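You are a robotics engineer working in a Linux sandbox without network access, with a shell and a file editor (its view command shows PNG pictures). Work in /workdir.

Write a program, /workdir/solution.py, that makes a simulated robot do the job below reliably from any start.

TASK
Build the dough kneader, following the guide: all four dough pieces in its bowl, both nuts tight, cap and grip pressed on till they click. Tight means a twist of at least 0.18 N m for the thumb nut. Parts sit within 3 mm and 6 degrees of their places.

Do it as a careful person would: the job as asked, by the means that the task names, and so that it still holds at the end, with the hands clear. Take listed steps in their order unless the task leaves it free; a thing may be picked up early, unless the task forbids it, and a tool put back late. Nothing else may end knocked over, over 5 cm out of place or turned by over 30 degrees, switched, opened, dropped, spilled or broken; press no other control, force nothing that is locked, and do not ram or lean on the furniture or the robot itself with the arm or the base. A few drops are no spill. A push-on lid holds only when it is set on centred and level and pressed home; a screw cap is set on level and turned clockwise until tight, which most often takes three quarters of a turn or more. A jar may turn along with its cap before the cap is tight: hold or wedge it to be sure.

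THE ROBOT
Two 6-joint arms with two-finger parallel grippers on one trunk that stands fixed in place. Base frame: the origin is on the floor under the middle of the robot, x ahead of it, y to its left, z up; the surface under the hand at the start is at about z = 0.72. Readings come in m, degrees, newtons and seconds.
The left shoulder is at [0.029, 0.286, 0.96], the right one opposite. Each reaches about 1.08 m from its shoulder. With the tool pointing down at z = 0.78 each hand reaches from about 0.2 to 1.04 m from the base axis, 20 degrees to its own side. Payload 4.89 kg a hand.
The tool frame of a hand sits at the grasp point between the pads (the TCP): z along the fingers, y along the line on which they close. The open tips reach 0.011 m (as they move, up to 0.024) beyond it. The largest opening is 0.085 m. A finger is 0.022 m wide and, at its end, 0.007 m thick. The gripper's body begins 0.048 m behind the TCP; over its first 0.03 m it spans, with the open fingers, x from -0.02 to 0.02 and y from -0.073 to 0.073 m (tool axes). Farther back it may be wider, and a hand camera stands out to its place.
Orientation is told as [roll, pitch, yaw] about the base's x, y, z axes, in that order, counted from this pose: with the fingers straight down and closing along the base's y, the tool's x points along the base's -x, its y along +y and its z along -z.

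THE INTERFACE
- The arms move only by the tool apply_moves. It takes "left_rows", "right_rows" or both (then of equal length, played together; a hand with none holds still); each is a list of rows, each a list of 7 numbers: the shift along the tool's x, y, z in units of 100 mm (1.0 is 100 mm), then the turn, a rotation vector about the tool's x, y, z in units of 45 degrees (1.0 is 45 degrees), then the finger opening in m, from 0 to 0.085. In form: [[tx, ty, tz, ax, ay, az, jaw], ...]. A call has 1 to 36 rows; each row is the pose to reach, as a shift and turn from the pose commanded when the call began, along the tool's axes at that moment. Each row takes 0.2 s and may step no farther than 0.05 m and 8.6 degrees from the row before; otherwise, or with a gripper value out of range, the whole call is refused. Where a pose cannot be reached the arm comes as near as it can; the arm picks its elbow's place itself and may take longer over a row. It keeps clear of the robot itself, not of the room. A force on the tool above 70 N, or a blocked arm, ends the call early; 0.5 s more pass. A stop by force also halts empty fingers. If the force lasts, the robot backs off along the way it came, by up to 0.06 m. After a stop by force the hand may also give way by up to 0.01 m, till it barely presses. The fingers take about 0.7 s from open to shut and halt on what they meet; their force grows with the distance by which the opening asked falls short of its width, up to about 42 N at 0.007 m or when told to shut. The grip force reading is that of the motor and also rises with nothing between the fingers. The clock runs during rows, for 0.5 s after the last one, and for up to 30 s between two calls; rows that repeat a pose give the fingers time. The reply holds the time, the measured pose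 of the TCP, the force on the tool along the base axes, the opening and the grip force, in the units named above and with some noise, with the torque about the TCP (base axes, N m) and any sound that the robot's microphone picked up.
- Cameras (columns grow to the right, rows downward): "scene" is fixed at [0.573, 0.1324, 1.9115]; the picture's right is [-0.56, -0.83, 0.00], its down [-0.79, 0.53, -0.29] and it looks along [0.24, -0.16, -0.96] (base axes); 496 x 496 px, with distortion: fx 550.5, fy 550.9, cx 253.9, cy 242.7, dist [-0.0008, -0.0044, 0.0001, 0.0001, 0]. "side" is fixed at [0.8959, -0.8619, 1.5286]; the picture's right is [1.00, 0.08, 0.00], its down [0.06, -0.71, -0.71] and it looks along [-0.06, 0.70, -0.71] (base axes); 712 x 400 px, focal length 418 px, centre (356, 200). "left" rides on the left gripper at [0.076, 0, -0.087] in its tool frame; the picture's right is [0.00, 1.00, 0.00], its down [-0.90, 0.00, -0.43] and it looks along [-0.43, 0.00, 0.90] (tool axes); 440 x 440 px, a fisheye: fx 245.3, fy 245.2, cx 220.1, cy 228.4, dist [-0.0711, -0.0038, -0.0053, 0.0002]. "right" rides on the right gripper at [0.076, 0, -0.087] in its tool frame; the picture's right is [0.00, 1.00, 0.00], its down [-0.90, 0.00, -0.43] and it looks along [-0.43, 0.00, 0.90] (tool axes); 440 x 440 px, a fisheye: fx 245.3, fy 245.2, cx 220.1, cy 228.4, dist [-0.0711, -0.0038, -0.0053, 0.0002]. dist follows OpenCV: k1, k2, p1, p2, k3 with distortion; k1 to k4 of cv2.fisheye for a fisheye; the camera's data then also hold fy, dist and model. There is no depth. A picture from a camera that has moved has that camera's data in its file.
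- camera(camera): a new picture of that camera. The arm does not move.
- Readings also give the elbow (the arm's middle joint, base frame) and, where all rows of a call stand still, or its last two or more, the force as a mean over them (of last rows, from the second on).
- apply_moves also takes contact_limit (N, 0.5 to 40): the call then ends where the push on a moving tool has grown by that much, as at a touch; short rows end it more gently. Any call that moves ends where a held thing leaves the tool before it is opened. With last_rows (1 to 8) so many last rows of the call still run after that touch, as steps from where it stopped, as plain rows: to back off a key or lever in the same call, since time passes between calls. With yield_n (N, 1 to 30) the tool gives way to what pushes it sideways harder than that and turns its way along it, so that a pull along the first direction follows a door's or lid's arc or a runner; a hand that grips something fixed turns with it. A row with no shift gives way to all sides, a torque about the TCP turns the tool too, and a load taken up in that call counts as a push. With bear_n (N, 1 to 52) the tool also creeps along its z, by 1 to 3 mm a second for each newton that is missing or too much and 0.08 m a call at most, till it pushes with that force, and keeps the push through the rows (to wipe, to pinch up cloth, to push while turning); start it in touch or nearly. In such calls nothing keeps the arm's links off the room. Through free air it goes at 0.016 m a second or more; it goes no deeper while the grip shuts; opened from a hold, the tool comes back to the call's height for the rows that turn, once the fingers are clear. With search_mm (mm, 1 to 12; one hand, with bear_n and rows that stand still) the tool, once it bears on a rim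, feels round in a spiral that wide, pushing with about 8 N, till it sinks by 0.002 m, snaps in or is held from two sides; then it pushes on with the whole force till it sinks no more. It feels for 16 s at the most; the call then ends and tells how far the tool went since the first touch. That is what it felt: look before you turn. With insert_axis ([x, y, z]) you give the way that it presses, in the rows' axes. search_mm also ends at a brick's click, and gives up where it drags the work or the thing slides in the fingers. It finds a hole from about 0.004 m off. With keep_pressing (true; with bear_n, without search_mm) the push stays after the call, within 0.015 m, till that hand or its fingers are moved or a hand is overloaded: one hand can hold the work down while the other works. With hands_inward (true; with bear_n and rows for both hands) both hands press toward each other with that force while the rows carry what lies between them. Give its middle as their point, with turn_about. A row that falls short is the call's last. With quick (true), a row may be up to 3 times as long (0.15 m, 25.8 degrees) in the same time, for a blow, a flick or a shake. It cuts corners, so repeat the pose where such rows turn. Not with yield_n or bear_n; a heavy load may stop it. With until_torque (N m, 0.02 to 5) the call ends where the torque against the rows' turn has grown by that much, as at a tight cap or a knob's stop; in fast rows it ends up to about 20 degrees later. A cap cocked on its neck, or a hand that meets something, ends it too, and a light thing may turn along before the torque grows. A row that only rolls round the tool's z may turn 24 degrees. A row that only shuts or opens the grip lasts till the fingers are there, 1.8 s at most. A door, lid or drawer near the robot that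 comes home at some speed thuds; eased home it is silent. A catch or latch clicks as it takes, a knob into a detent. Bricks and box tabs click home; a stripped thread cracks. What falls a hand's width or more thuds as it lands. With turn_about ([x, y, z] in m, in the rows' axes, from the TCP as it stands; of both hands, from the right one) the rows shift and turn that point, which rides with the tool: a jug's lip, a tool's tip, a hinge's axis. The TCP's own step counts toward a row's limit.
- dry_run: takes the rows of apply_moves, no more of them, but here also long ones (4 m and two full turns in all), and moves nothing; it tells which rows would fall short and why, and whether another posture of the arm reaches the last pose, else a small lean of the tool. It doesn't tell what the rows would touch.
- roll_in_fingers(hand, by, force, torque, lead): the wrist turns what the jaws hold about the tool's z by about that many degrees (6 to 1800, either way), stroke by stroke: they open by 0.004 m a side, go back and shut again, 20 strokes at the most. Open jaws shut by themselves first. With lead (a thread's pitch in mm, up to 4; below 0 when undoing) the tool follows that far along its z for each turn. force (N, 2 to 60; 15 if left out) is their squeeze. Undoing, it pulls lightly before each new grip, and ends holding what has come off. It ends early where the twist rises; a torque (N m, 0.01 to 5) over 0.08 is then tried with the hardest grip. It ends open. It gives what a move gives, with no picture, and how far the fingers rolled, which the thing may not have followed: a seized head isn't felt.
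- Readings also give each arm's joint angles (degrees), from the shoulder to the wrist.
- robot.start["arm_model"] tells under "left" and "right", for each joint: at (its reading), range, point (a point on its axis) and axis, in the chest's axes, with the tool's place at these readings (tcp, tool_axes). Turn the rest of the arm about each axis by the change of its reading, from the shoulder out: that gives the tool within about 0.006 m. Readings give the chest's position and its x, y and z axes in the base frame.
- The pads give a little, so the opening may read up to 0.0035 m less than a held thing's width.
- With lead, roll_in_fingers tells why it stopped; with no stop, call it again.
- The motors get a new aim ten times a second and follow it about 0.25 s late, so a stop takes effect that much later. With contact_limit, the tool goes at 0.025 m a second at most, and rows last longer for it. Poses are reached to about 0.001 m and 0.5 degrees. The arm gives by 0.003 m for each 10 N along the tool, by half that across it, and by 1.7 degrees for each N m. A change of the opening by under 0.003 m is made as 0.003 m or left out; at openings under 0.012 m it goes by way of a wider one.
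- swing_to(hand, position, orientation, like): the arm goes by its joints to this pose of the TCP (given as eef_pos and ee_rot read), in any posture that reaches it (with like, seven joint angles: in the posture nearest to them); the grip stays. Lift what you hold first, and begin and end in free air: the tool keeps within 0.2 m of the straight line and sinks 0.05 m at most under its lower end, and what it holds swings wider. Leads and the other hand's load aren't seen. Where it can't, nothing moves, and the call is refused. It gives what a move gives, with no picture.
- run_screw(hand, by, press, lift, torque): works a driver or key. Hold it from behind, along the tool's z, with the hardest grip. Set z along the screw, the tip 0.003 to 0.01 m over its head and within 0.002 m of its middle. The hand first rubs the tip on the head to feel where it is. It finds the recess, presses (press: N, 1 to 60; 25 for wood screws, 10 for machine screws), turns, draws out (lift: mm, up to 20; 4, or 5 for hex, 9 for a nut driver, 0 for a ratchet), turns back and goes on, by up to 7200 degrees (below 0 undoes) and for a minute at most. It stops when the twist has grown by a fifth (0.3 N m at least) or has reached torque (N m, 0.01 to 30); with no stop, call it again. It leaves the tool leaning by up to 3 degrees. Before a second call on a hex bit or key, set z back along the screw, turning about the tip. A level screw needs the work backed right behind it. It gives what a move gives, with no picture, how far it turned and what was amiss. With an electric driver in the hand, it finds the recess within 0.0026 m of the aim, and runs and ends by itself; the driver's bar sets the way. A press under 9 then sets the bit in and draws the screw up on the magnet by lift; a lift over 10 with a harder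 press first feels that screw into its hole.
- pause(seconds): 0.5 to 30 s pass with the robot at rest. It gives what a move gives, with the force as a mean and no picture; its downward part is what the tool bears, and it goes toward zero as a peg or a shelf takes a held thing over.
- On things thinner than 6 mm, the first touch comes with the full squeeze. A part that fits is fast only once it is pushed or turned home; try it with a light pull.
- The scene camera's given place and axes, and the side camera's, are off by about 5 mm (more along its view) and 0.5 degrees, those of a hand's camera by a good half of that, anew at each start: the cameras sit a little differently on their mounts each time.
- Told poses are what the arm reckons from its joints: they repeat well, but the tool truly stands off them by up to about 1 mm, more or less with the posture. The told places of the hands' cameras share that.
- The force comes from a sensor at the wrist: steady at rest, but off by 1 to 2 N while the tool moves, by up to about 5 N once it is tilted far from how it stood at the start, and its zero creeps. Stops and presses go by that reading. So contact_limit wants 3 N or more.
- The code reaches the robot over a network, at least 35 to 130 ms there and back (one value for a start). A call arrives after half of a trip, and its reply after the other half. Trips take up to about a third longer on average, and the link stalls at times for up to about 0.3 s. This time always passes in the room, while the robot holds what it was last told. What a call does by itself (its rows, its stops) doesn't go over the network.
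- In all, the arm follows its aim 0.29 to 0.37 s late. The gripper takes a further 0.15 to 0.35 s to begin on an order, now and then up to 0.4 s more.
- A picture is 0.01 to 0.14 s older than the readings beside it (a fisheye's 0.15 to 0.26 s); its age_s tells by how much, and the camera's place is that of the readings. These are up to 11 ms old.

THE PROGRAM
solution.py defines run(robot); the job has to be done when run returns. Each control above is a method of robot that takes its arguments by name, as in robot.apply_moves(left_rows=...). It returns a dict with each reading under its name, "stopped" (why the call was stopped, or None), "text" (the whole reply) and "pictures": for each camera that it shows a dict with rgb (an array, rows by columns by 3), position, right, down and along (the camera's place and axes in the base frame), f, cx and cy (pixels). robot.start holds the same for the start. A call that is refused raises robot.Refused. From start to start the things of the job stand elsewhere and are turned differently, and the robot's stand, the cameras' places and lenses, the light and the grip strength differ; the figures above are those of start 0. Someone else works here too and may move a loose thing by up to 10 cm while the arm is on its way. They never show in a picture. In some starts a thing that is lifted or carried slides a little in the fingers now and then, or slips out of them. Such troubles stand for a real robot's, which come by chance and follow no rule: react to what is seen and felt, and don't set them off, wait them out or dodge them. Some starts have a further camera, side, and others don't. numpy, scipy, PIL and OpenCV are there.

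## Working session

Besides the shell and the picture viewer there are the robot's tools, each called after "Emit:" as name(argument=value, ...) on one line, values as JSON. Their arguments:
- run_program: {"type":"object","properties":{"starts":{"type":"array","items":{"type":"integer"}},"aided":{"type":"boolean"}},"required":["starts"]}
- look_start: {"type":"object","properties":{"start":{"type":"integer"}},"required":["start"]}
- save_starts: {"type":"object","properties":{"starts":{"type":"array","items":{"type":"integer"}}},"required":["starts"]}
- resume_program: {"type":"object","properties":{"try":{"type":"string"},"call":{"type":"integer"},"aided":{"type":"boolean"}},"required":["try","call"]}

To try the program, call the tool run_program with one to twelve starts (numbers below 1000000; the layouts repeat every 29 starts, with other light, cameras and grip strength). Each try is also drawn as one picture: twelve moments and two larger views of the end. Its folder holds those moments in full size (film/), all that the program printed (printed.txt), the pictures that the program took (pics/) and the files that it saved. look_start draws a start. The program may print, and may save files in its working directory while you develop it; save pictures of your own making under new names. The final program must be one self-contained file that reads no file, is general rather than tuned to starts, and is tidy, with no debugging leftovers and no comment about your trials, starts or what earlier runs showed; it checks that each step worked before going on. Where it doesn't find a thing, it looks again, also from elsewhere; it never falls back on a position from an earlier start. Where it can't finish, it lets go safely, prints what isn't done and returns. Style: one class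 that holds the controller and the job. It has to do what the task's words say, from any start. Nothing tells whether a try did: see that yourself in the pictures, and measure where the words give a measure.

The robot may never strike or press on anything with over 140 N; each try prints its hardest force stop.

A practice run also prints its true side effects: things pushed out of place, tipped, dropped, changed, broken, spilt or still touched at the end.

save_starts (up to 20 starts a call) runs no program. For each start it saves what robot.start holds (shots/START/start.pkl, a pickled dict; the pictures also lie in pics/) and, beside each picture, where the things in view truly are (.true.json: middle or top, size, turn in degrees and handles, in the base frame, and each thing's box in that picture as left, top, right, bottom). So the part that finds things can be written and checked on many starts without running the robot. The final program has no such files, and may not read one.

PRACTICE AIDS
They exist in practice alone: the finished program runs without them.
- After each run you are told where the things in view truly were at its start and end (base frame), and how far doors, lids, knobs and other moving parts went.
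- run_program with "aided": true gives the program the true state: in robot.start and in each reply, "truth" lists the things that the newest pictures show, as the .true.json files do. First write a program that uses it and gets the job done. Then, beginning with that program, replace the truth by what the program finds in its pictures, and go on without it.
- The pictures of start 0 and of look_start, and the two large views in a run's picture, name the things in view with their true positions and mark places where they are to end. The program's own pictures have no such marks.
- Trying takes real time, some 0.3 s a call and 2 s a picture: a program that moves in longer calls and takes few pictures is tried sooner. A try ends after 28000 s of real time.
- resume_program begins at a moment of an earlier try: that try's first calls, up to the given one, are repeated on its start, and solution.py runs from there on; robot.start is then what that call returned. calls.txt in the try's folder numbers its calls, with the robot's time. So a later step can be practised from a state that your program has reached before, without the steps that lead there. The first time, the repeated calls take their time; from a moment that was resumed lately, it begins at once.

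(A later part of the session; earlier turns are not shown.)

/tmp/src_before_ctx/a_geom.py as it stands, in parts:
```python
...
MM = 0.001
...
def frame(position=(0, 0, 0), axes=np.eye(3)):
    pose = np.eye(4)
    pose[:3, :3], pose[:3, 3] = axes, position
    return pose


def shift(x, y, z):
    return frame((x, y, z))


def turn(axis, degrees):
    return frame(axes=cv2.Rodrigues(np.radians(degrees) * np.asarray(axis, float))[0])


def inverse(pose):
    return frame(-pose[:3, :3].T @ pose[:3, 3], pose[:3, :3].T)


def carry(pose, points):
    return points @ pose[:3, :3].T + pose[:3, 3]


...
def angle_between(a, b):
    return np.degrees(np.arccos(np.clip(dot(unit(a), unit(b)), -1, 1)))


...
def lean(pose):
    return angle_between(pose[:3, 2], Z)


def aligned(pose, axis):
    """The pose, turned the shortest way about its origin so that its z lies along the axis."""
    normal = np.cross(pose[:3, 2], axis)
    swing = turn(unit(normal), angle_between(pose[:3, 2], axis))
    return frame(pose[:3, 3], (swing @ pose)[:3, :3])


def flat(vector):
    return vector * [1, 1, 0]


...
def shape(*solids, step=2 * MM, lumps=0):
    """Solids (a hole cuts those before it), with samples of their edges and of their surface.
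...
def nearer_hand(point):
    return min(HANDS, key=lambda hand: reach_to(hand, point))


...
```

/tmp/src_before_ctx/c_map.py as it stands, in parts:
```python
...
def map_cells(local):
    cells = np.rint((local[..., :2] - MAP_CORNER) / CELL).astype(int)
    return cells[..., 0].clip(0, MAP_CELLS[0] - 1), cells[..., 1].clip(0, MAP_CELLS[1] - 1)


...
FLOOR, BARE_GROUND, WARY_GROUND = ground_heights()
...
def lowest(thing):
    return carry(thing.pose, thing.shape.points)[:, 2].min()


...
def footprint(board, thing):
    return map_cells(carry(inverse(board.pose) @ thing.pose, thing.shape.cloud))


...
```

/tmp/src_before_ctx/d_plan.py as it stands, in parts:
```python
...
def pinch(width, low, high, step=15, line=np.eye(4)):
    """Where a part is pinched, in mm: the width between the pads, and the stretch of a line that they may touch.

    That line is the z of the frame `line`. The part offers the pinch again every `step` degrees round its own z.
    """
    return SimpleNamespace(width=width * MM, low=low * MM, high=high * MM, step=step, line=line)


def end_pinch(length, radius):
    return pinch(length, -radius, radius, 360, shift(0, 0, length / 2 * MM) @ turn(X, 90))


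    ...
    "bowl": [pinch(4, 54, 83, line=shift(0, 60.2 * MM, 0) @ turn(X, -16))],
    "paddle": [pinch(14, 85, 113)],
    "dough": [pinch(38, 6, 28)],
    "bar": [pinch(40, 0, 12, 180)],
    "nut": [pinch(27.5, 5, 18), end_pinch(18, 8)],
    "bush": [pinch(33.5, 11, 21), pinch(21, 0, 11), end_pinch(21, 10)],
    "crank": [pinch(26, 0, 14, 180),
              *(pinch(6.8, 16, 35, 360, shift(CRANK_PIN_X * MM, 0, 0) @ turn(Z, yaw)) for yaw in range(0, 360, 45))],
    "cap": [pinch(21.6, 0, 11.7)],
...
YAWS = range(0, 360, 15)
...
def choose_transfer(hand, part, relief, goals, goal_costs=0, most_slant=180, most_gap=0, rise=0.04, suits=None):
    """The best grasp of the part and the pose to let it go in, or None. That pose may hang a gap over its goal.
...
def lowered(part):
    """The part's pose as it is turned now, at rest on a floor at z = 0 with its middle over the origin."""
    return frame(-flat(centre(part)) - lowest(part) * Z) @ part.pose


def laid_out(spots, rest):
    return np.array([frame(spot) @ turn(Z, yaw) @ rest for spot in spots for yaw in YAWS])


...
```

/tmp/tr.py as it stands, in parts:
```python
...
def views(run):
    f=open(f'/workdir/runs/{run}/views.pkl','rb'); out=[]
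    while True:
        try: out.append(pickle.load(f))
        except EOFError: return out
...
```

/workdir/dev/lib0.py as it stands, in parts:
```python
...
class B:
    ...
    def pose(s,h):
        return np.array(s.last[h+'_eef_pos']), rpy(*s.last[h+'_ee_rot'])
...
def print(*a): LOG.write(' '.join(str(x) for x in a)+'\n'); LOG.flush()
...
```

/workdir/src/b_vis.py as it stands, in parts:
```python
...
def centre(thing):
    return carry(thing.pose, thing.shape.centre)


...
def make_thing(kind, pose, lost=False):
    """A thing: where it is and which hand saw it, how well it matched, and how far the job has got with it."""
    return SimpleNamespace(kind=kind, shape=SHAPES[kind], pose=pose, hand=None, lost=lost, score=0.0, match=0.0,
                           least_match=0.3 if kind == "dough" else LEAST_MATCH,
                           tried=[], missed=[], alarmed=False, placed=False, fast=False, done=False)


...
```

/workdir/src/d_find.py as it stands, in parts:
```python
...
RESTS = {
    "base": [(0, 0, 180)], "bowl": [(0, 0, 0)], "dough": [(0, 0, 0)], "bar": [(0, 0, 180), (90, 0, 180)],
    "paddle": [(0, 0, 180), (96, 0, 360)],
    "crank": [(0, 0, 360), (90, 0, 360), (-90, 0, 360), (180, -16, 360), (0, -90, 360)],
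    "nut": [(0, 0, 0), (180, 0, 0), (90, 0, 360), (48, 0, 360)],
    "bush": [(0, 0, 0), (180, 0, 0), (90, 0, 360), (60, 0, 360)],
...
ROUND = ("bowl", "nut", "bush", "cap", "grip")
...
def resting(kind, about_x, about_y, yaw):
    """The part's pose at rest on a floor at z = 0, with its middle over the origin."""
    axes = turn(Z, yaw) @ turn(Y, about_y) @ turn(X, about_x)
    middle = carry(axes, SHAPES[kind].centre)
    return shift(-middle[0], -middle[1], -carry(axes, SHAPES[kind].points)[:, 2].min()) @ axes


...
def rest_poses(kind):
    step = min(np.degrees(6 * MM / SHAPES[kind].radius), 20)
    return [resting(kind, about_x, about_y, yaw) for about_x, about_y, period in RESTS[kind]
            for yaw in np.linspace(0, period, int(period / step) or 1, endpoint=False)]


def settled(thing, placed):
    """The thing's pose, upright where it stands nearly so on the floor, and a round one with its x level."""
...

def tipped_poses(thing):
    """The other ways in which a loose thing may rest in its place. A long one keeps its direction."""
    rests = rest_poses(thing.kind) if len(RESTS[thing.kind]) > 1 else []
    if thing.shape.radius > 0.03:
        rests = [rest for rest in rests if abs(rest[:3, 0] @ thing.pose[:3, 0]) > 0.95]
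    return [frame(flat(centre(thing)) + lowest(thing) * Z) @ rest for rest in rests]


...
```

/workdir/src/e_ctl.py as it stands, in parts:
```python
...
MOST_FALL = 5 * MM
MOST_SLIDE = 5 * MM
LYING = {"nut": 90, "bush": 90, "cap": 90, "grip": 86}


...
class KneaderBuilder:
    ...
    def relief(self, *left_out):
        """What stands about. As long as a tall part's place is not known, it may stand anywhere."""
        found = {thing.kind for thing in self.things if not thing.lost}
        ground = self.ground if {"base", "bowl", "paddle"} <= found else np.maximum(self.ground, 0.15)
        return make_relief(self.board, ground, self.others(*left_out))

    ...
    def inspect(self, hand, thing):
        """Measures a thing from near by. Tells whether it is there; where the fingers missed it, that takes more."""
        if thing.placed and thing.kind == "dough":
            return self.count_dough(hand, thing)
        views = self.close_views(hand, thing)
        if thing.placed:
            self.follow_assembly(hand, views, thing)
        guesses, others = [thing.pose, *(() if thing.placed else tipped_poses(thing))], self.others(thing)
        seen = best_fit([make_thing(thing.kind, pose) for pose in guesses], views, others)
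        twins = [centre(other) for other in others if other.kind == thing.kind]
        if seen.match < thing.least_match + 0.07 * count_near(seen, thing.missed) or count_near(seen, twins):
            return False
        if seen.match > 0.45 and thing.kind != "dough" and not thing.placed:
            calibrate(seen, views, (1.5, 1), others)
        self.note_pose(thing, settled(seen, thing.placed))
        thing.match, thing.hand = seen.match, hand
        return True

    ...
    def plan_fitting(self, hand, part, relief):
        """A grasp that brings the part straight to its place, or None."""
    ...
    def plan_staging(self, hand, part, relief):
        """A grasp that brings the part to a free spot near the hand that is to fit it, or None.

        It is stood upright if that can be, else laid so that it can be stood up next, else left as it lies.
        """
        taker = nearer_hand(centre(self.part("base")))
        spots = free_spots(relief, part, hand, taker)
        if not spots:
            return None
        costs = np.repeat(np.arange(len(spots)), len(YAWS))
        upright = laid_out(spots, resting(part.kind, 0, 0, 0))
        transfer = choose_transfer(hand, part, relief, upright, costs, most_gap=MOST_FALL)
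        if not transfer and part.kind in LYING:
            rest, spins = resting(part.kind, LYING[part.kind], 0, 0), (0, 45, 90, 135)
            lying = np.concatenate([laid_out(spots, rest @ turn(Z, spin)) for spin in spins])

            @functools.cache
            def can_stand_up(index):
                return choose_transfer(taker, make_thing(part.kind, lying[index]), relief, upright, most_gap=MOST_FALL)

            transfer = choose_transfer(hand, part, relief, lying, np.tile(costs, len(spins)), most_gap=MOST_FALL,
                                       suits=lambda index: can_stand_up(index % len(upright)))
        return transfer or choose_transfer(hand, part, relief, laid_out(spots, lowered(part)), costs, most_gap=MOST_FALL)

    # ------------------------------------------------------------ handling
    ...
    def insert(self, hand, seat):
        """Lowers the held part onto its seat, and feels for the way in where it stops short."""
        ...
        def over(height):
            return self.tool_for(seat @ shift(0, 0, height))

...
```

```bash
cd /workdir && python - <<'E'
def sub(path, old, new):
    s=open(path).read(); assert s.count(old)==1, (path, old[:50], s.count(old)); open(path,'w').write(s.replace(old,new))
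C='src/e_ctl.py'; P='src/d_plan.py'; F='src/d_find.py'
sub(P,'''def end_pinch(length, radius):
    return pinch(length, -radius, radius, 360, shift(0, 0, length / 2 * MM) @ turn(X, 90))''',
'''def end_pinch(length, radius, x=0):
    return pinch(length, -radius, radius, 360, shift(x * MM, 0, length / 2 * MM) @ turn(X, 90))''')
sub(P,'''    "paddle": [pinch(14, 85, 113)],''','''    "paddle": [pinch(14, 85, 113), pinch(14, 45, 70)],''')
sub(P,'''    "bar": [pinch(40, 0, 12, 180)],''','''    "bar": [pinch(40, 0, 12, 180), end_pinch(11.7, 20)],''')
sub(P,'''    "crank": [pinch(26, 0, 14, 180),
''','''    "crank": [pinch(26, 0, 14, 180), pinch(26, 0, 14, 360, shift(30 * MM, 0, 0)), end_pinch(14.1, 13, 25),
''')
sub(C,'''LYING = {"nut": 90, "bush": 90, "cap": 90, "grip": 86}
''','''# The turn about its x that lays a part on its side, and turns about its x and y from which it falls upright.
LYING = {"paddle": 96, "bar": 90, "crank": 90, "nut": 90, "bush": 90, "cap": 90, "grip": 86}
LEANING = {"paddle": [(6, 0), (-6, 0)], "bar": [(50, 0), (-50, 0)], "crank": [(45, 0), (-45, 0), (0, 60), (0, -60)]}
''')
sub(C,'''        costs = np.repeat(np.arange(len(spots)), len(YAWS))
        upright = laid_out(spots, resting(part.kind, 0, 0, 0))
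        transfer = choose_transfer(hand, part, relief, upright, costs, most_gap=MOST_FALL)
        if not transfer and part.kind in LYING:
            rest, spins = resting(part.kind, LYING[part.kind], 0, 0), (0, 45, 90, 135)
            lying = np.concatenate([laid_out(spots, rest @ turn(Z, spin)) for spin in spins])

            @functools.cache
            def can_stand_up(index):
                return choose_transfer(taker, make_thing(part.kind, lying[index]), relief, upright, most_gap=MOST_FALL)

            transfer = choose_transfer(hand, part, relief, lying, np.tile(costs, len(spins)), most_gap=MOST_FALL,
                                       suits=lambda index: can_stand_up(index % len(upright)))
        return transfer or choose_transfer(hand, part, relief, laid_out(spots, lowered(part)), costs, most_gap=MOST_FALL)
''','''
        def bring(mover, thing, rests, suits=None):
            goals = np.concatenate([laid_out(spots, rest) for rest in rests])
            costs = np.tile(np.repeat(np.arange(len(spots)), len(YAWS)), len(rests))
            return choose_transfer(mover, thing, relief, goals, costs, most_gap=MOST_FALL, suits=suits)

        def stand_up(mover, thing):
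            leans = LEANING.get(part.kind, []) if lean(thing.pose) > 45 else []
            return bring(mover, thing, [resting(part.kind, *turns, 0) for turns in [(0, 0), *leans]])

        transfer = stand_up(hand, part)
        if not transfer and part.kind in LYING:
            rest = resting(part.kind, LYING[part.kind], 0, 0)
            lying = laid_out(spots, rest)
            can_stand_up = functools.cache(lambda index: stand_up(taker, make_thing(part.kind, lying[index])))
            spins = (0, 45, 90, 135) if part.kind in ROUND else (0, 180)
            transfer = bring(hand, part, [frame(centre(make_thing(part.kind, rest))) @ rest @ turn(Z, spin) for spin in spins],
                             lambda index: can_stand_up(index % len(lying)))
        return transfer or bring(hand, part, [lowered(part)])
''')
sub(C,'''[frame(centre(make_thing(part.kind, rest))) @ rest @ turn(Z, spin) for spin in spins],
                             lambda index: can_stand_up(index % len(lying)))''','''[lowered(make_thing(part.kind, rest @ turn(Z, spin))) for spin in spins],
                             lambda index: can_stand_up(index % len(lying)))''')
sub(F,'''def tipped_poses(thing):
    """The other ways in which a loose thing may rest in its place. A long one keeps its direction."""
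    rests = rest_poses(thing.kind) if len(RESTS[thing.kind]) > 1 else []
    if thing.shape.radius > 0.03:
        rests = [rest for rest in rests if abs(rest[:3, 0] @ thing.pose[:3, 0]) > 0.95]
    return [frame(flat(centre(thing)) + lowest(thing) * Z) @ rest for rest in rests]
''','''def poses_near(thing):
    """Other poses that a loose thing may have: slid along its axes, or tipped over. A long one keeps its direction."""
    rests = rest_poses(thing.kind) if len(RESTS[thing.kind]) > 1 else []
    if thing.shape.radius > 0.03:
        rests = [rest for rest in rests if abs(rest[:3, 0] @ thing.pose[:3, 0]) > 0.95]
    slides = [way * axis for axis in thing.pose[:3, :3].T if abs(axis[2]) < 0.5 for way in (-0.016, -0.008, 0.008, 0.016)]
    return [frame(flat(centre(thing)) + lowest(thing) * Z) @ rest for rest in rests] + [frame(slide) @ thing.pose for slide in slides]
''')
sub(C,"tipped_poses(thing)","poses_near(thing)")
E
cat > /tmp/p3.py <<'E'
import sys; sys.path.insert(0,'/tmp')
from gb import *
cv2.setNumThreads(1)
class R: start={}
def tl(t): return f'{angle_between(t[:3,2],-Z):.0f}'
run=sys.argv[1]; rng=np.random.default_rng(int(sys.argv[2])); V=views(run)
for kind in sys.argv[3].split(','):
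    v=next(v for v in V if v['held']==kind)
    for ax,ay,per in RESTS[kind][1:]:
      for trial in range(int(sys.argv[4])):
        b=KneaderBuilder(R); b.board=make_thing('board',v['board']); b.things=[make_thing(k,p) for k,p,*_ in v['things']]
        for t,(k,p,pl,l,h) in zip(b.things,v['things']): t.placed=t.done=pl
        part=next(t for t,x in zip(b.things,v['things']) if x[4])
        rel=b.relief(part)
        while True:
            loc=np.array([rng.uniform(-0.3,0.14),rng.uniform(-0.5,0.1 if kind!='grip' else 0.5),0]); loc[2]=FLOOR[map_cells(loc)]
            part.pose=b.board.pose@frame(loc)@resting(kind,ax,ay,rng.uniform(0,360))
            fp=footprint(b.board,part)
            if (rel.near[fp]<0.0095).all() and np.ptp(FLOOR[fp])==0: break
        part.pose=settled(part,False)
        out=f'{kind} {ax},{ay} at {loc[:2].round(2)}:'
        for it in range(5):
            t0=time.time(); hand=nearer_hand(centre(part))
            for b.ground in (WARY_GROUND,BARE_GROUND):
                f=b.plan_fitting(hand,part,b.relief(part)); tr=f or b.plan_staging(hand,part,b.relief(part))
                if tr: break
            if not tr: out+=f' NONE({hand},{time.time()-t0:.0f}s)'; break
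            out+=f" [{hand[0]} FIT]" if f else f" [{hand[0]} w{tr.width*1000:.0f} {tl(part.pose@tr.grasp)}>{tl(tr.goal@tr.grasp)} ->{lean(tr.goal):.0f} {time.time()-t0:.0f}s]"
            part.pose=tr.goal
            if f: break
            fl=b.board.pose[2,3]+FLOOR[map_cells(carry(inverse(b.board.pose),centre(part)))]
            if lean(part.pose)<62: part.pose=aligned(part.pose,Z)
            part.pose=frame(flat(centre(part))+fl*Z)@lowered(part)
            part.pose=settled(part,False)
        print(out,flush=True)
E
export OMP_NUM_THREADS=1; cd /tmp/t
( timeout 560 python /tmp/p3.py 030_start90 1 paddle,bar,crank 5 > a.txt 2>&1 &
timeout 560 python /tmp/p3.py 030_start103 2 nut,bush,cap,grip 3 > b.txt 2>&1; wait); cat a.txt b.txt
```

```text
paddle 96,0 at [ 0.12 -0.31]: [r w14 2>2 ->96 3s] [r w14 44>47 ->6 0s] [r FIT]
paddle 96,0 at [ 0.06 -0.25]: [r w14 2>2 ->96 0s] [r w14 44>47 ->6 0s] [r FIT]
paddle 96,0 at [-0.29 -0.05]: [r w14 44>47 ->6 0s] [r FIT]
paddle 96,0 at [-0.28 -0.18]: [r w14 44>47 ->6 0s] [r FIT]
paddle 96,0 at [-0.27 -0.12]: [r w14 44>47 ->6 0s] [r FIT]
bar 90,0 at [-0.23 -0.01]: [r w12 0>40 ->50 1s] [r FIT]
bar 90,0 at [-0.29 -0.1 ]: [r w12 0>40 ->50 0s] [r FIT]
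bar 90,0 at [-0.23 -0.27]: [r w12 0>40 ->50 0s] [r FIT]
bar 90,0 at [-0.3  -0.34]: [r w12 0>40 ->50 0s] [r FIT]
bar 90,0 at [-0.27 -0.35]: [r w12 0>40 ->50 0s] [r FIT]
crank 90,0 at [-0.25 -0.38]: [r w7 23>23 ->45 6s] [r FIT]
crank 90,0 at [ 0.13 -0.04]: NONE(right,1s)
crank 90,0 at [ 0.  -0.2]: [r w7 23>23 ->45 0s] [r FIT]
crank 90,0 at [-0.09 -0.37]: [r w7 23>23 ->45 0s] [r FIT]
crank 90,0 at [ 0.04 -0.18]: [r w7 15>30 ->45 0s] [r FIT]
crank -90,0 at [ 0.12 -0.26]: [r w7 23>23 ->45 0s] [r FIT]
crank -90,0 at [-0.22 -0.26]: [r w7 23>23 ->45 0s] [r FIT]
crank -90,0 at [ 0.07 -0.27]: [r w7 23>23 ->45 0s] [r FIT]
crank -90,0 at [-0.21  0.09]: [r w7 23>23 ->45 0s] [r FIT]
crank -90,0 at [ 0.03 -0.23]: [r w7 8>38 ->45 0s] [r FIT]
crank 180,-16 at [-0.1  -0.28]: [r w26 1>1 ->164 0s] [r w26 1>1 ->164 0s] [r w26 1>1 ->164 0s] [r w26 1>1 ->164 0s] [r w26 1>1 ->164 0s]
crank 180,-16 at [-0.24 -0.37]: [r w26 1>1 ->164 0s] [r w26 1>1 ->164 0s] [r w26 1>1 ->164 0s] [r w26 1>1 ->164 0s] [r w26 1>1 ->164 0s]
crank 180,-16 at [-0.27  0.08]: [r w26 1>1 ->164 0s] [r w26 1>1 ->164 0s] [r w26 1>1 ->164 0s] [r w26 1>1 ->164 0s] [r w26 1>1 ->164 0s]
crank 180,-16 at [ 0.04 -0.18]: [r w26 16>16 ->164 0s] [r w26 1>1 ->164 0s] [r w26 1>1 ->164 0s] [r w26 1>1 ->164 0s] [r w26 1>1 ->164 0s]
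crank 180,-16 at [-0.29 -0.39]: [r w26 1>1 ->164 0s] [r w26 1>1 ->164 0s] [r w26 1>1 ->164 0s] [r w26 1>1 ->164 0s] [r w26 1>1 ->164 0s]
crank 0,-90 at [-0.05 -0.4 ]: [r w26 38>8 ->60 0s] [r FIT]
crank 0,-90 at [-0.23 -0.19]: [r w26 15>15 ->60 0s] [r FIT]
crank 0,-90 at [ 0.02 -0.33]: [r w26 15>15 ->60 0s] [r FIT]
crank 0,-90 at [-0.28 -0.4 ]: [r w26 15>15 ->60 0s] [r FIT]
crank 0,-90 at [-0.06 -0.23]: [r w26 15>15 ->60 0s] [r FIT]
nut 180,0 at [-0.18 -0.32]: [r w28 45>45 ->90 2s] [r w28 45>45 ->0 0s] [r FIT]
nut 180,0 at [-0.26 -0.14]: [r w28 45>45 ->90 0s] [r w28 45>45 ->0 0s] [r FIT]
nut 180,0 at [-0.22 -0.47]: [r w28 45>45 ->90 0s] [r w28 45>45 ->0 0s] [r FIT]
nut 90,0 at [-0.01 -0.16]: [r w28 0>0 ->90 0s] [r w28 45>45 ->0 0s] [r FIT]
nut 90,0 at [-0.02  0.08]: [l w28 45>45 ->0 0s] [r FIT]
nut 90,0 at [-0.13 -0.39]: [r w28 0>0 ->90 0s] [r w28 45>45 ->0 0s] [r FIT]
nut 48,0 at [ 0.07 -0.11]: [r w28 27>15 ->90 0s] [r w28 45>45 ->0 0s] [r FIT]
nut 48,0 at [-0.07 -0.14]: [r FIT]
nut 48,0 at [ 0.06 -0.2 ]: [r w28 26>23 ->0 0s] [r FIT]
bush 180,0 at [-0.26 -0.48]: [r w34 45>47 ->90 2s] [r w34 45>45 ->0 0s] [r FIT]
bush 180,0 at [ 0.04 -0.26]: [r w34 45>45 ->90 0s] [r w34 45>45 ->0 0s] [r FIT]
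bush 180,0 at [-0.22 -0.39]: [r w34 45>45 ->90 0s] [r w34 45>45 ->0 0s] [r FIT]
bush 90,0 at [-0.25 -0.49]: [r w21 8>8 ->90 1s] [r w34 45>45 ->0 0s] [r FIT]
bush 90,0 at [-0.26 -0.23]: [r w34 0>0 ->90 1s] [r w34 45>45 ->0 0s] [r FIT]
bush 90,0 at [-0.03 -0.2 ]: [r w34 45>45 ->0 0s] [r FIT]
bush 60,0 at [ 0.03 -0.16]: [r w34 30>30 ->0 0s] [r FIT]
bush 60,0 at [ 0.   -0.17]: [r FIT]
bush 60,0 at [-0.29 -0.32]: [r FIT]
cap 180,0 at [ 0.13 -0.23]: [r w22 45>45 ->90 1s] [r w22 45>45 ->0 0s] [r FIT]
cap 180,0 at [-0.28 -0.27]: [r w22 45>45 ->90 0s] [r w22 45>45 ->0 0s] [r FIT]
cap 180,0 at [-0.07 -0.5 ]: [r w22 45>45 ->90 0s] [r w22 45>45 ->0 0s] [r FIT]
cap 90,0 at [-0.21 -0.24]: [r w22 45>45 ->0 0s] [r FIT]
cap 90,0 at [-0.03 -0.33]: [r w22 0>0 ->90 0s] [r w22 45>45 ->0 0s] [r FIT]
cap 90,0 at [ 0.12 -0.46]: NONE(right,0s)
grip 180,0 at [-0.05  0.27]: [l w26 45>49 ->86 2s] [r w26 41>45 ->0 0s] [r FIT]
grip 180,0 at [0.1  0.37]: [l w26 45>49 ->86 0s] [r w26 41>45 ->0 0s] [r FIT]
grip 180,0 at [-0.28  0.48]: [l w26 45>49 ->86 0s] [r w26 41>45 ->0 0s] [r FIT]
grip 86,0 at [-0.26 -0.25]: [r w26 41>45 ->0 0s] [r FIT]
grip 86,0 at [0.06 0.05]: NONE(right,1s)
grip 86,0 at [-0.12  0.47]: [l w26 4>4 ->86 0s] [r w26 41>45 ->0 0s] [r FIT]
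```

```bash
cd /workdir; ls; wc -l src/*.py; cat tools/build.sh; ls runs | tail -20
```

```text
dev
pics
runs
shots
solution.py
src
start0
tools
v
  291 src/a_geom.py
  228 src/b_vis.py
   94 src/c_map.py
  201 src/d_find.py
  241 src/d_plan.py
  853 src/e_ctl.py
 1908 total
#!/bin/bash
cd /workdir
if [ "$1" = final ]; then cat src/*.py > solution.py; else cat src/*.py dev/z_dev.py > solution.py; fi
python -m py_compile solution.py && rm -rf __pycache__ && wc -l solution.py
021_start68
021_start70
022_start68
023_start68
024_start68
025_start68
026_start68
027_start68
028_start68
029_start68
030_start100
030_start103
030_start104
030_start87
030_start90
030_start98
031_start105
031_start106
031_start107
031_start108
```

```bash
cd /workdir; cat src/d_plan.py
```

```text
# ---------------------------------------------------------------- grasps and paths

def pinch(width, low, high, step=15, line=np.eye(4)):
    """Where a part is pinched, in mm: the width between the pads, and the stretch of a line that they may touch.

    That line is the z of the frame `line`. The part offers the pinch again every `step` degrees round its own z.
    """
    return SimpleNamespace(width=width * MM, low=low * MM, high=high * MM, step=step, line=line)


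def end_pinch(length, radius, x=0):
    return pinch(length, -radius, radius, 360, shift(x * MM, 0, length / 2 * MM) @ turn(X, 90))


# A part is fitted by its first pinch. The others serve to turn it over or to draw it out of a corner.
PINCHES = {
    "bowl": [pinch(4, 54, 83, line=shift(0, 60.2 * MM, 0) @ turn(X, -16))],
    "paddle": [pinch(14, 85, 113), pinch(14, 45, 70)],
    "dough": [pinch(38, 6, 28)],
    "bar": [pinch(40, 0, 12, 180), end_pinch(11.7, 20)],
    "nut": [pinch(27.5, 5, 18), end_pinch(18, 8)],
    "bush": [pinch(33.5, 11, 21), pinch(21, 0, 11), end_pinch(21, 10)],
    "crank": [pinch(26, 0, 14, 180), pinch(26, 0, 14, 360, shift(30 * MM, 0, 0)), end_pinch(14.1, 13, 25),
              *(pinch(6.8, 16, 35, 360, shift(CRANK_PIN_X * MM, 0, 0) @ turn(Z, yaw)) for yaw in range(0, 360, 45))],
    "cap": [pinch(21.6, 0, 11.7)],
    "grip": [pinch(26, 24, 40), end_pinch(43, 7)],
}
PAD_HALF_WIDTH, FINGER_PLAY, LEAST_GAP = 11 * MM, 12 * MM, 0.8 * MM
MOST_TILT = 50
ARM_GAP = 0.03
FINGER_EDGE = np.array([PAD_HALF_WIDTH, 0, fingertip(0)])
RUNG = 0.02
YAWS = range(0, 360, 15)


@functools.cache
def grasps(kind):
    """All ways to pinch a part: tool poses in its frame, widths, slants against its axis, and how poorly they hold."""
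    found = []
    for rank, zone in enumerate(PINCHES[kind]):
        tip, gripper = fingertip(zone.width), hand_points(zone.width + 4 * MM, zone.width + FINGER_PLAY)
        gripper = np.concatenate([gripper + 1.5 * MM * (Z + side * X) for side in (-1, 1)])
        touched = np.arange(zone.low, zone.high, MM)[:, None] * Z
        heights = [zone.low - 6 * MM, zone.low - 3 * MM, *np.linspace(zone.low, zone.high, 5), zone.high + 3 * MM, zone.high + 6 * MM]
        for slant, height, depth in itertools.product(np.arange(-180, 180, 7.5), heights, (3, 6, 10, 14)):
            pose = shift(0, 0, height) @ turn(Y, slant) @ TOOL_DOWN @ shift(0, 0, depth * MM - tip)
            x, _, z = carry(inverse(pose), touched).T
            covered = np.clip(np.minimum(tip - z, PAD_HALF_WIDTH - abs(x)) / (3 * MM), 0, 1).sum()
            if covered > 3 and not inside(SHAPES[kind].solids, carry(zone.line @ pose, gripper)).any():
                cost = 12 / covered + 0.01 * depth + 3 * (rank > 0)
                found += [(turn(Z, yaw) @ zone.line @ pose, zone.width, 180 if rank else abs(slant), cost)
                          for yaw in range(0, 360, zone.step)]
    return tuple(np.array(column) for column in zip(*found))


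@functools.cache
def working_room(width):
    """Points of the room that the gripper takes as it comes up to a part, pinches it and draws back."""
    points = hand_points(width, width + FINGER_PLAY)
    return np.concatenate([points, points[::2] - 0.015 * Z, points[1::2] - 0.03 * Z])


def standoff(kind, grasp, width):
    """How far the tool draws back from a grasp till its fingers are clear of the part."""
    x, y, z = carry(inverse(grasp), SHAPES[kind].cloud).T
    between = (abs(x) < 0.02) & (abs(y) < width / 2 + 0.02)
    return fingertip(width) - z[between].min() + 0.008


def tip_height(tools, width):
    """The height of the fingertips' lowest corner, for each tool pose."""
    x, y, z, height = np.moveaxis(tools[..., 2, :], -1, 0)
    return height + z * fingertip(width) - abs(x) * PAD_HALF_WIDTH - abs(y) * ((width + FINGER_PLAY) / 2 + 8 * MM)


def awkwardness(hand, tools, rise=0.04, most_tilt=MOST_TILT):
    """A cost for each tool pose. It is infinite unless the arm can also draw back and rise from there."""
    tilt = angle_between(tools[..., :3, 2], -Z)
    cost, upright = np.full(tilt.shape, np.inf), tilt < most_tilt
    joints = arm_joints(hand, np.stack([tools[upright], tools[upright] @ shift(0, 0, -0.04), shift(0, 0, rise) @ tools[upright]]))
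    stretch = np.maximum(25 - joints[..., 2].min(0), 0) / 12
    cost[upright] = np.where(
        within_limits(joints).all(0), (tilt[upright] / 25) ** 2 + (joints[0, :, 5] / 170) ** 2 + stretch, np.inf)
    return cost


def stud_within_reach(hand, post, margin):
    """Whether an upright tool can work over the post that has its foot here, and farther out by the margin."""
    tool = frame(post + 0.18 * Z + margin * unit(flat(post - arm_side(hand)[1]))) @ TOOL_DOWN
    return bool(arm_joints(hand, tool)[2] > JOINT_LIMITS[0, 2])


def lift_needed(hand, tool, points, relief):
    return max(0, LEAST_GAP - arm_clearance(hand, arm_joints(hand, tool), points, relief, relief.near))


def choose_transfer(hand, part, relief, goals, goal_costs=0, most_slant=180, most_gap=0, rise=0.04, suits=None):
    """The best grasp of the part and the pose to let it go in, or None. That pose may hang a gap over its goal.

    `suits`, if given, tells by its index whether a goal may be taken.
    """
    poses, widths, slants, costs = grasps(part.kind)
    picks = part.pose @ poses
    costs = costs + awkwardness(hand, picks)
    for earlier in part.tried:
        change = inverse(earlier) @ picks
        costs += 3 * ((np.linalg.norm(change[:, :3, 3], axis=1) < 0.02) & (abs(change[:, 1, 1]) > 0.94) & (change[:, 2, 2] > 0.97))
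    usable = np.isfinite(costs) & (slants <= most_slant) & (tip_height(picks, widths) > lowest(part) + LEAST_GAP)
    poses, widths, picks, places = poses[usable], widths[usable], picks[usable], goals @ poses[usable, None]
    floors = np.array([lowest(make_thing(part.kind, goal)) for goal in goals])
    gaps = np.maximum(floors + LEAST_GAP - tip_height(places, widths[:, None]), 0)
    totals = costs[usable, None] + goal_costs + awkwardness(hand, places, rise)
    totals += np.where(gaps > most_gap, np.inf, gaps / (2 * MM))
    lifts = {}

    def lift(tool, width):
        key = np.rint(tool * 1e4).astype(int).tobytes(), width
        if key not in lifts:
            lifts[key] = lift_needed(hand, tool, working_room(width), relief) if len(lifts) < 6000 else np.inf
        return lifts[key]

    order = np.argsort(totals, None)[:np.isfinite(totals).sum()]
    for g, p in zip(*np.unravel_index(order, totals.shape)):
        if lift(picks[g], widths[g]) == 0 and lift(places[g, p], widths[g]) <= most_gap and (not suits or suits(p)):
            goal = shift(0, 0, lift(places[g, p], widths[g])) @ goals[p]
            return SimpleNamespace(grasp=poses[g], width=widths[g], goal=goal)
    return None


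def free_spots(relief, part, giver, taker, count=3):
    """Level places with room round them, where one hand can put the part down for the other, or for itself."""
    def room_from(cells):
        return cv2.distanceTransform((~cells).astype(np.uint8), cv2.DIST_L2, 5) * CELL

    local = np.dstack([map_points(), FLOOR])
    points = carry(relief.board.pose, local)
    level = room_from(widened(FLOOR, CELL) != -widened(-FLOOR, CELL)) > part.shape.radius + 0.02
    room = room_from(relief.exact > FLOOR + MM) - part.shape.radius
    usable = level & (room > 0.02) & (local[..., 0] > -0.3) & (local[..., 0] < 0.15) & (abs(local[..., 1]) < 0.42)
    usable &= (reach_to(taker, points) < np.minimum(reach_to(OTHER[taker], points) - 0.03, 0.84)) & (reach_to(taker, points) > 0.5)
    merit = np.minimum(room, 0.13) + 3 * FLOOR - 0.3 * np.maximum(reach_to(giver, points) - 0.72, 0)
    spots = []
    while usable.any() and len(spots) < count:
        spots.append(points[usable][merit[usable].argmax()])
        usable &= np.linalg.norm(points - spots[-1], axis=-1) > 0.08
    return spots


def lowered(part):
    """The part's pose as it is turned now, at rest on a floor at z = 0 with its middle over the origin."""
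    return frame(-flat(centre(part)) - lowest(part) * Z) @ part.pose


def laid_out(spots, rest):
    return np.array([frame(spot) @ turn(Z, yaw) @ rest for spot in spots for yaw in YAWS])


def ladder(hand, joints):
    """The joints that bring the tool higher, rung by rung, and as much nearer to the shoulder as that takes."""
    tool, rungs = arm_pose(hand, joints)[0], [joints]
    inward = unit(flat(arm_side(hand)[1] - tool[:3, 3]))
    for height in np.arange(1, 15) * RUNG:
        higher = arm_joints(hand, np.array([frame(height * Z + nearer * inward) @ tool for nearer in np.arange(0, 0.2, 0.004)]))
        higher[:, 5] = np.clip(higher[:, 5] + 360 * np.rint((joints[5] - higher[:, 5]) / 360), *JOINT_LIMITS[:, 5])
        rungs += list(higher[within_limits(higher)][:1])
    return rungs


def sweep(hand, start, goal):
    """Joint angles from the start to the goal, in steps that fit a row."""
    count = int(np.abs(goal - start).max() / 8) + 1
    while True:
        path = np.linspace(start, goal, count + 1)
        poses = [arm_pose(hand, joints)[0] for joints in path]
        steps = [inverse(a) @ b for a, b in zip(poses, poses[1:])]
        excess = max(max(np.linalg.norm(s[:3, 3]) / 0.045, np.linalg.norm(rotation_vector(s)) / 8) for s in steps)
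        if excess <= 1:
            return list(path[1:])
        count = int(count * excess) + 1


def route(hand, start, end, points, relief):
    """Tool poses that lead up, across, and as far down over the end as keeps a wide berth; None if there are none."""
    def clearance(joints):
        return arm_clearance(hand, joints, points, relief, relief.far)

    sides = []
    for joints in (start, end):
        rungs = ladder(hand, joints)
        free = next((k for k, rung in enumerate(rungs) if clearance(rung) > -MM), len(rungs) - 1)
        sides.append((rungs, free, carry(arm_pose(hand, rungs[free])[0], points)[:, 2].min()))
    (ups, _, _), (downs, last, _) = sides
    for level in min(side[2] for side in sides) + np.arange(20) * RUNG:
        up, over = (min(free + max(0, round((level - height) / RUNG)), len(rungs) - 1) for rungs, free, height in sides)
        if all(clearance(joints) > -2 * MM for joints in sweep(hand, ups[up], downs[over])):
            stops = ups[:up + 1] + [ups[up]] * (up > 0) + [downs[over]] * (over > last) + downs[last:over + 1][::-1]
            return [arm_pose(hand, joints)[0] for a, b in zip(stops, stops[1:]) for joints in sweep(hand, a, b)]
    return None


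def viewpoints(hand, target, distance, points, relief, slants):
    """Free tool poses whose camera sees the target from this far, at these slants against the vertical."""
    found, aim = [], CAMERA_PITCH - 6
    sight = carry(turn(Y, -aim), Z)
    for azimuth, slant in itertools.product(range(-180, 180, 15), slants):
        tool = frame(target) @ turn(Z, azimuth) @ turn(Y, aim - slant) @ TOOL_DOWN @ frame(-distance * sight - CAMERA_PLACE)
        joints = arm_joints(hand, tool)
        if within_limits(joints) and arm_clearance(hand, joints, points, relief, relief.far) > 0:
            found.append(SimpleNamespace(azimuth=azimuth, sight=tool[:3, :3] @ sight, tool=tool, joints=joints))
    return found


def press_aslant(hand, spot, relief):
    """Free tool poses whose shut fingertips bear with an edge on the spot, the handiest first."""
    tools = np.array([frame(spot) @ turn(Z, way) @ turn(Y, tilt) @ turn(Z, yaw) @ TOOL_DOWN @ frame(-edge)
                      for way in YAWS for tilt in (45, 55, 65, 75)
                      for yaw, edge in ((0, [-1, 0, 1] * FINGER_EDGE), (180, [1, 0, 1] * FINGER_EDGE))])
    costs = awkwardness(hand, tools, most_tilt=80)
    return [tools[k] for k in np.argsort(costs)[:np.isfinite(costs).sum()]
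            if headroom(relief, relief.far, carry(tools[k], BODY_POINTS)) > 0
            and not lift_needed(hand, shift(0, 0, 6 * MM) @ tools[k], hand_points(0), relief)]


def reach_past(hand, start, tools, other_arm, relief):
    """A way for the shut fingers to come down to one of these poses, clear of the other arm; None if there is none."""
    points, tree = hand_points(0), cKDTree(other_arm)

    def clear(poses):
        hulls = (arm_hull(hand, joints, points) for joints in arm_joints(hand, np.array(poses)))
        return all(np.isinf(tree.query(hull, distance_upper_bound=ARM_GAP)[0]).all() for hull in hulls)

    for tool in tools:
        over = shift(0, 0, 0.012) @ tool
        before = over @ shift(0, 0, -0.07)
        if within_limits(arm_joints(hand, before)) and clear([tool, over, before]):
            poses = route(hand, start, arm_joints(hand, before), points, relief)
            if poses and clear(poses):
                return SimpleNamespace(poses=poses, before=before, over=over, touch=tool)
    return None
```

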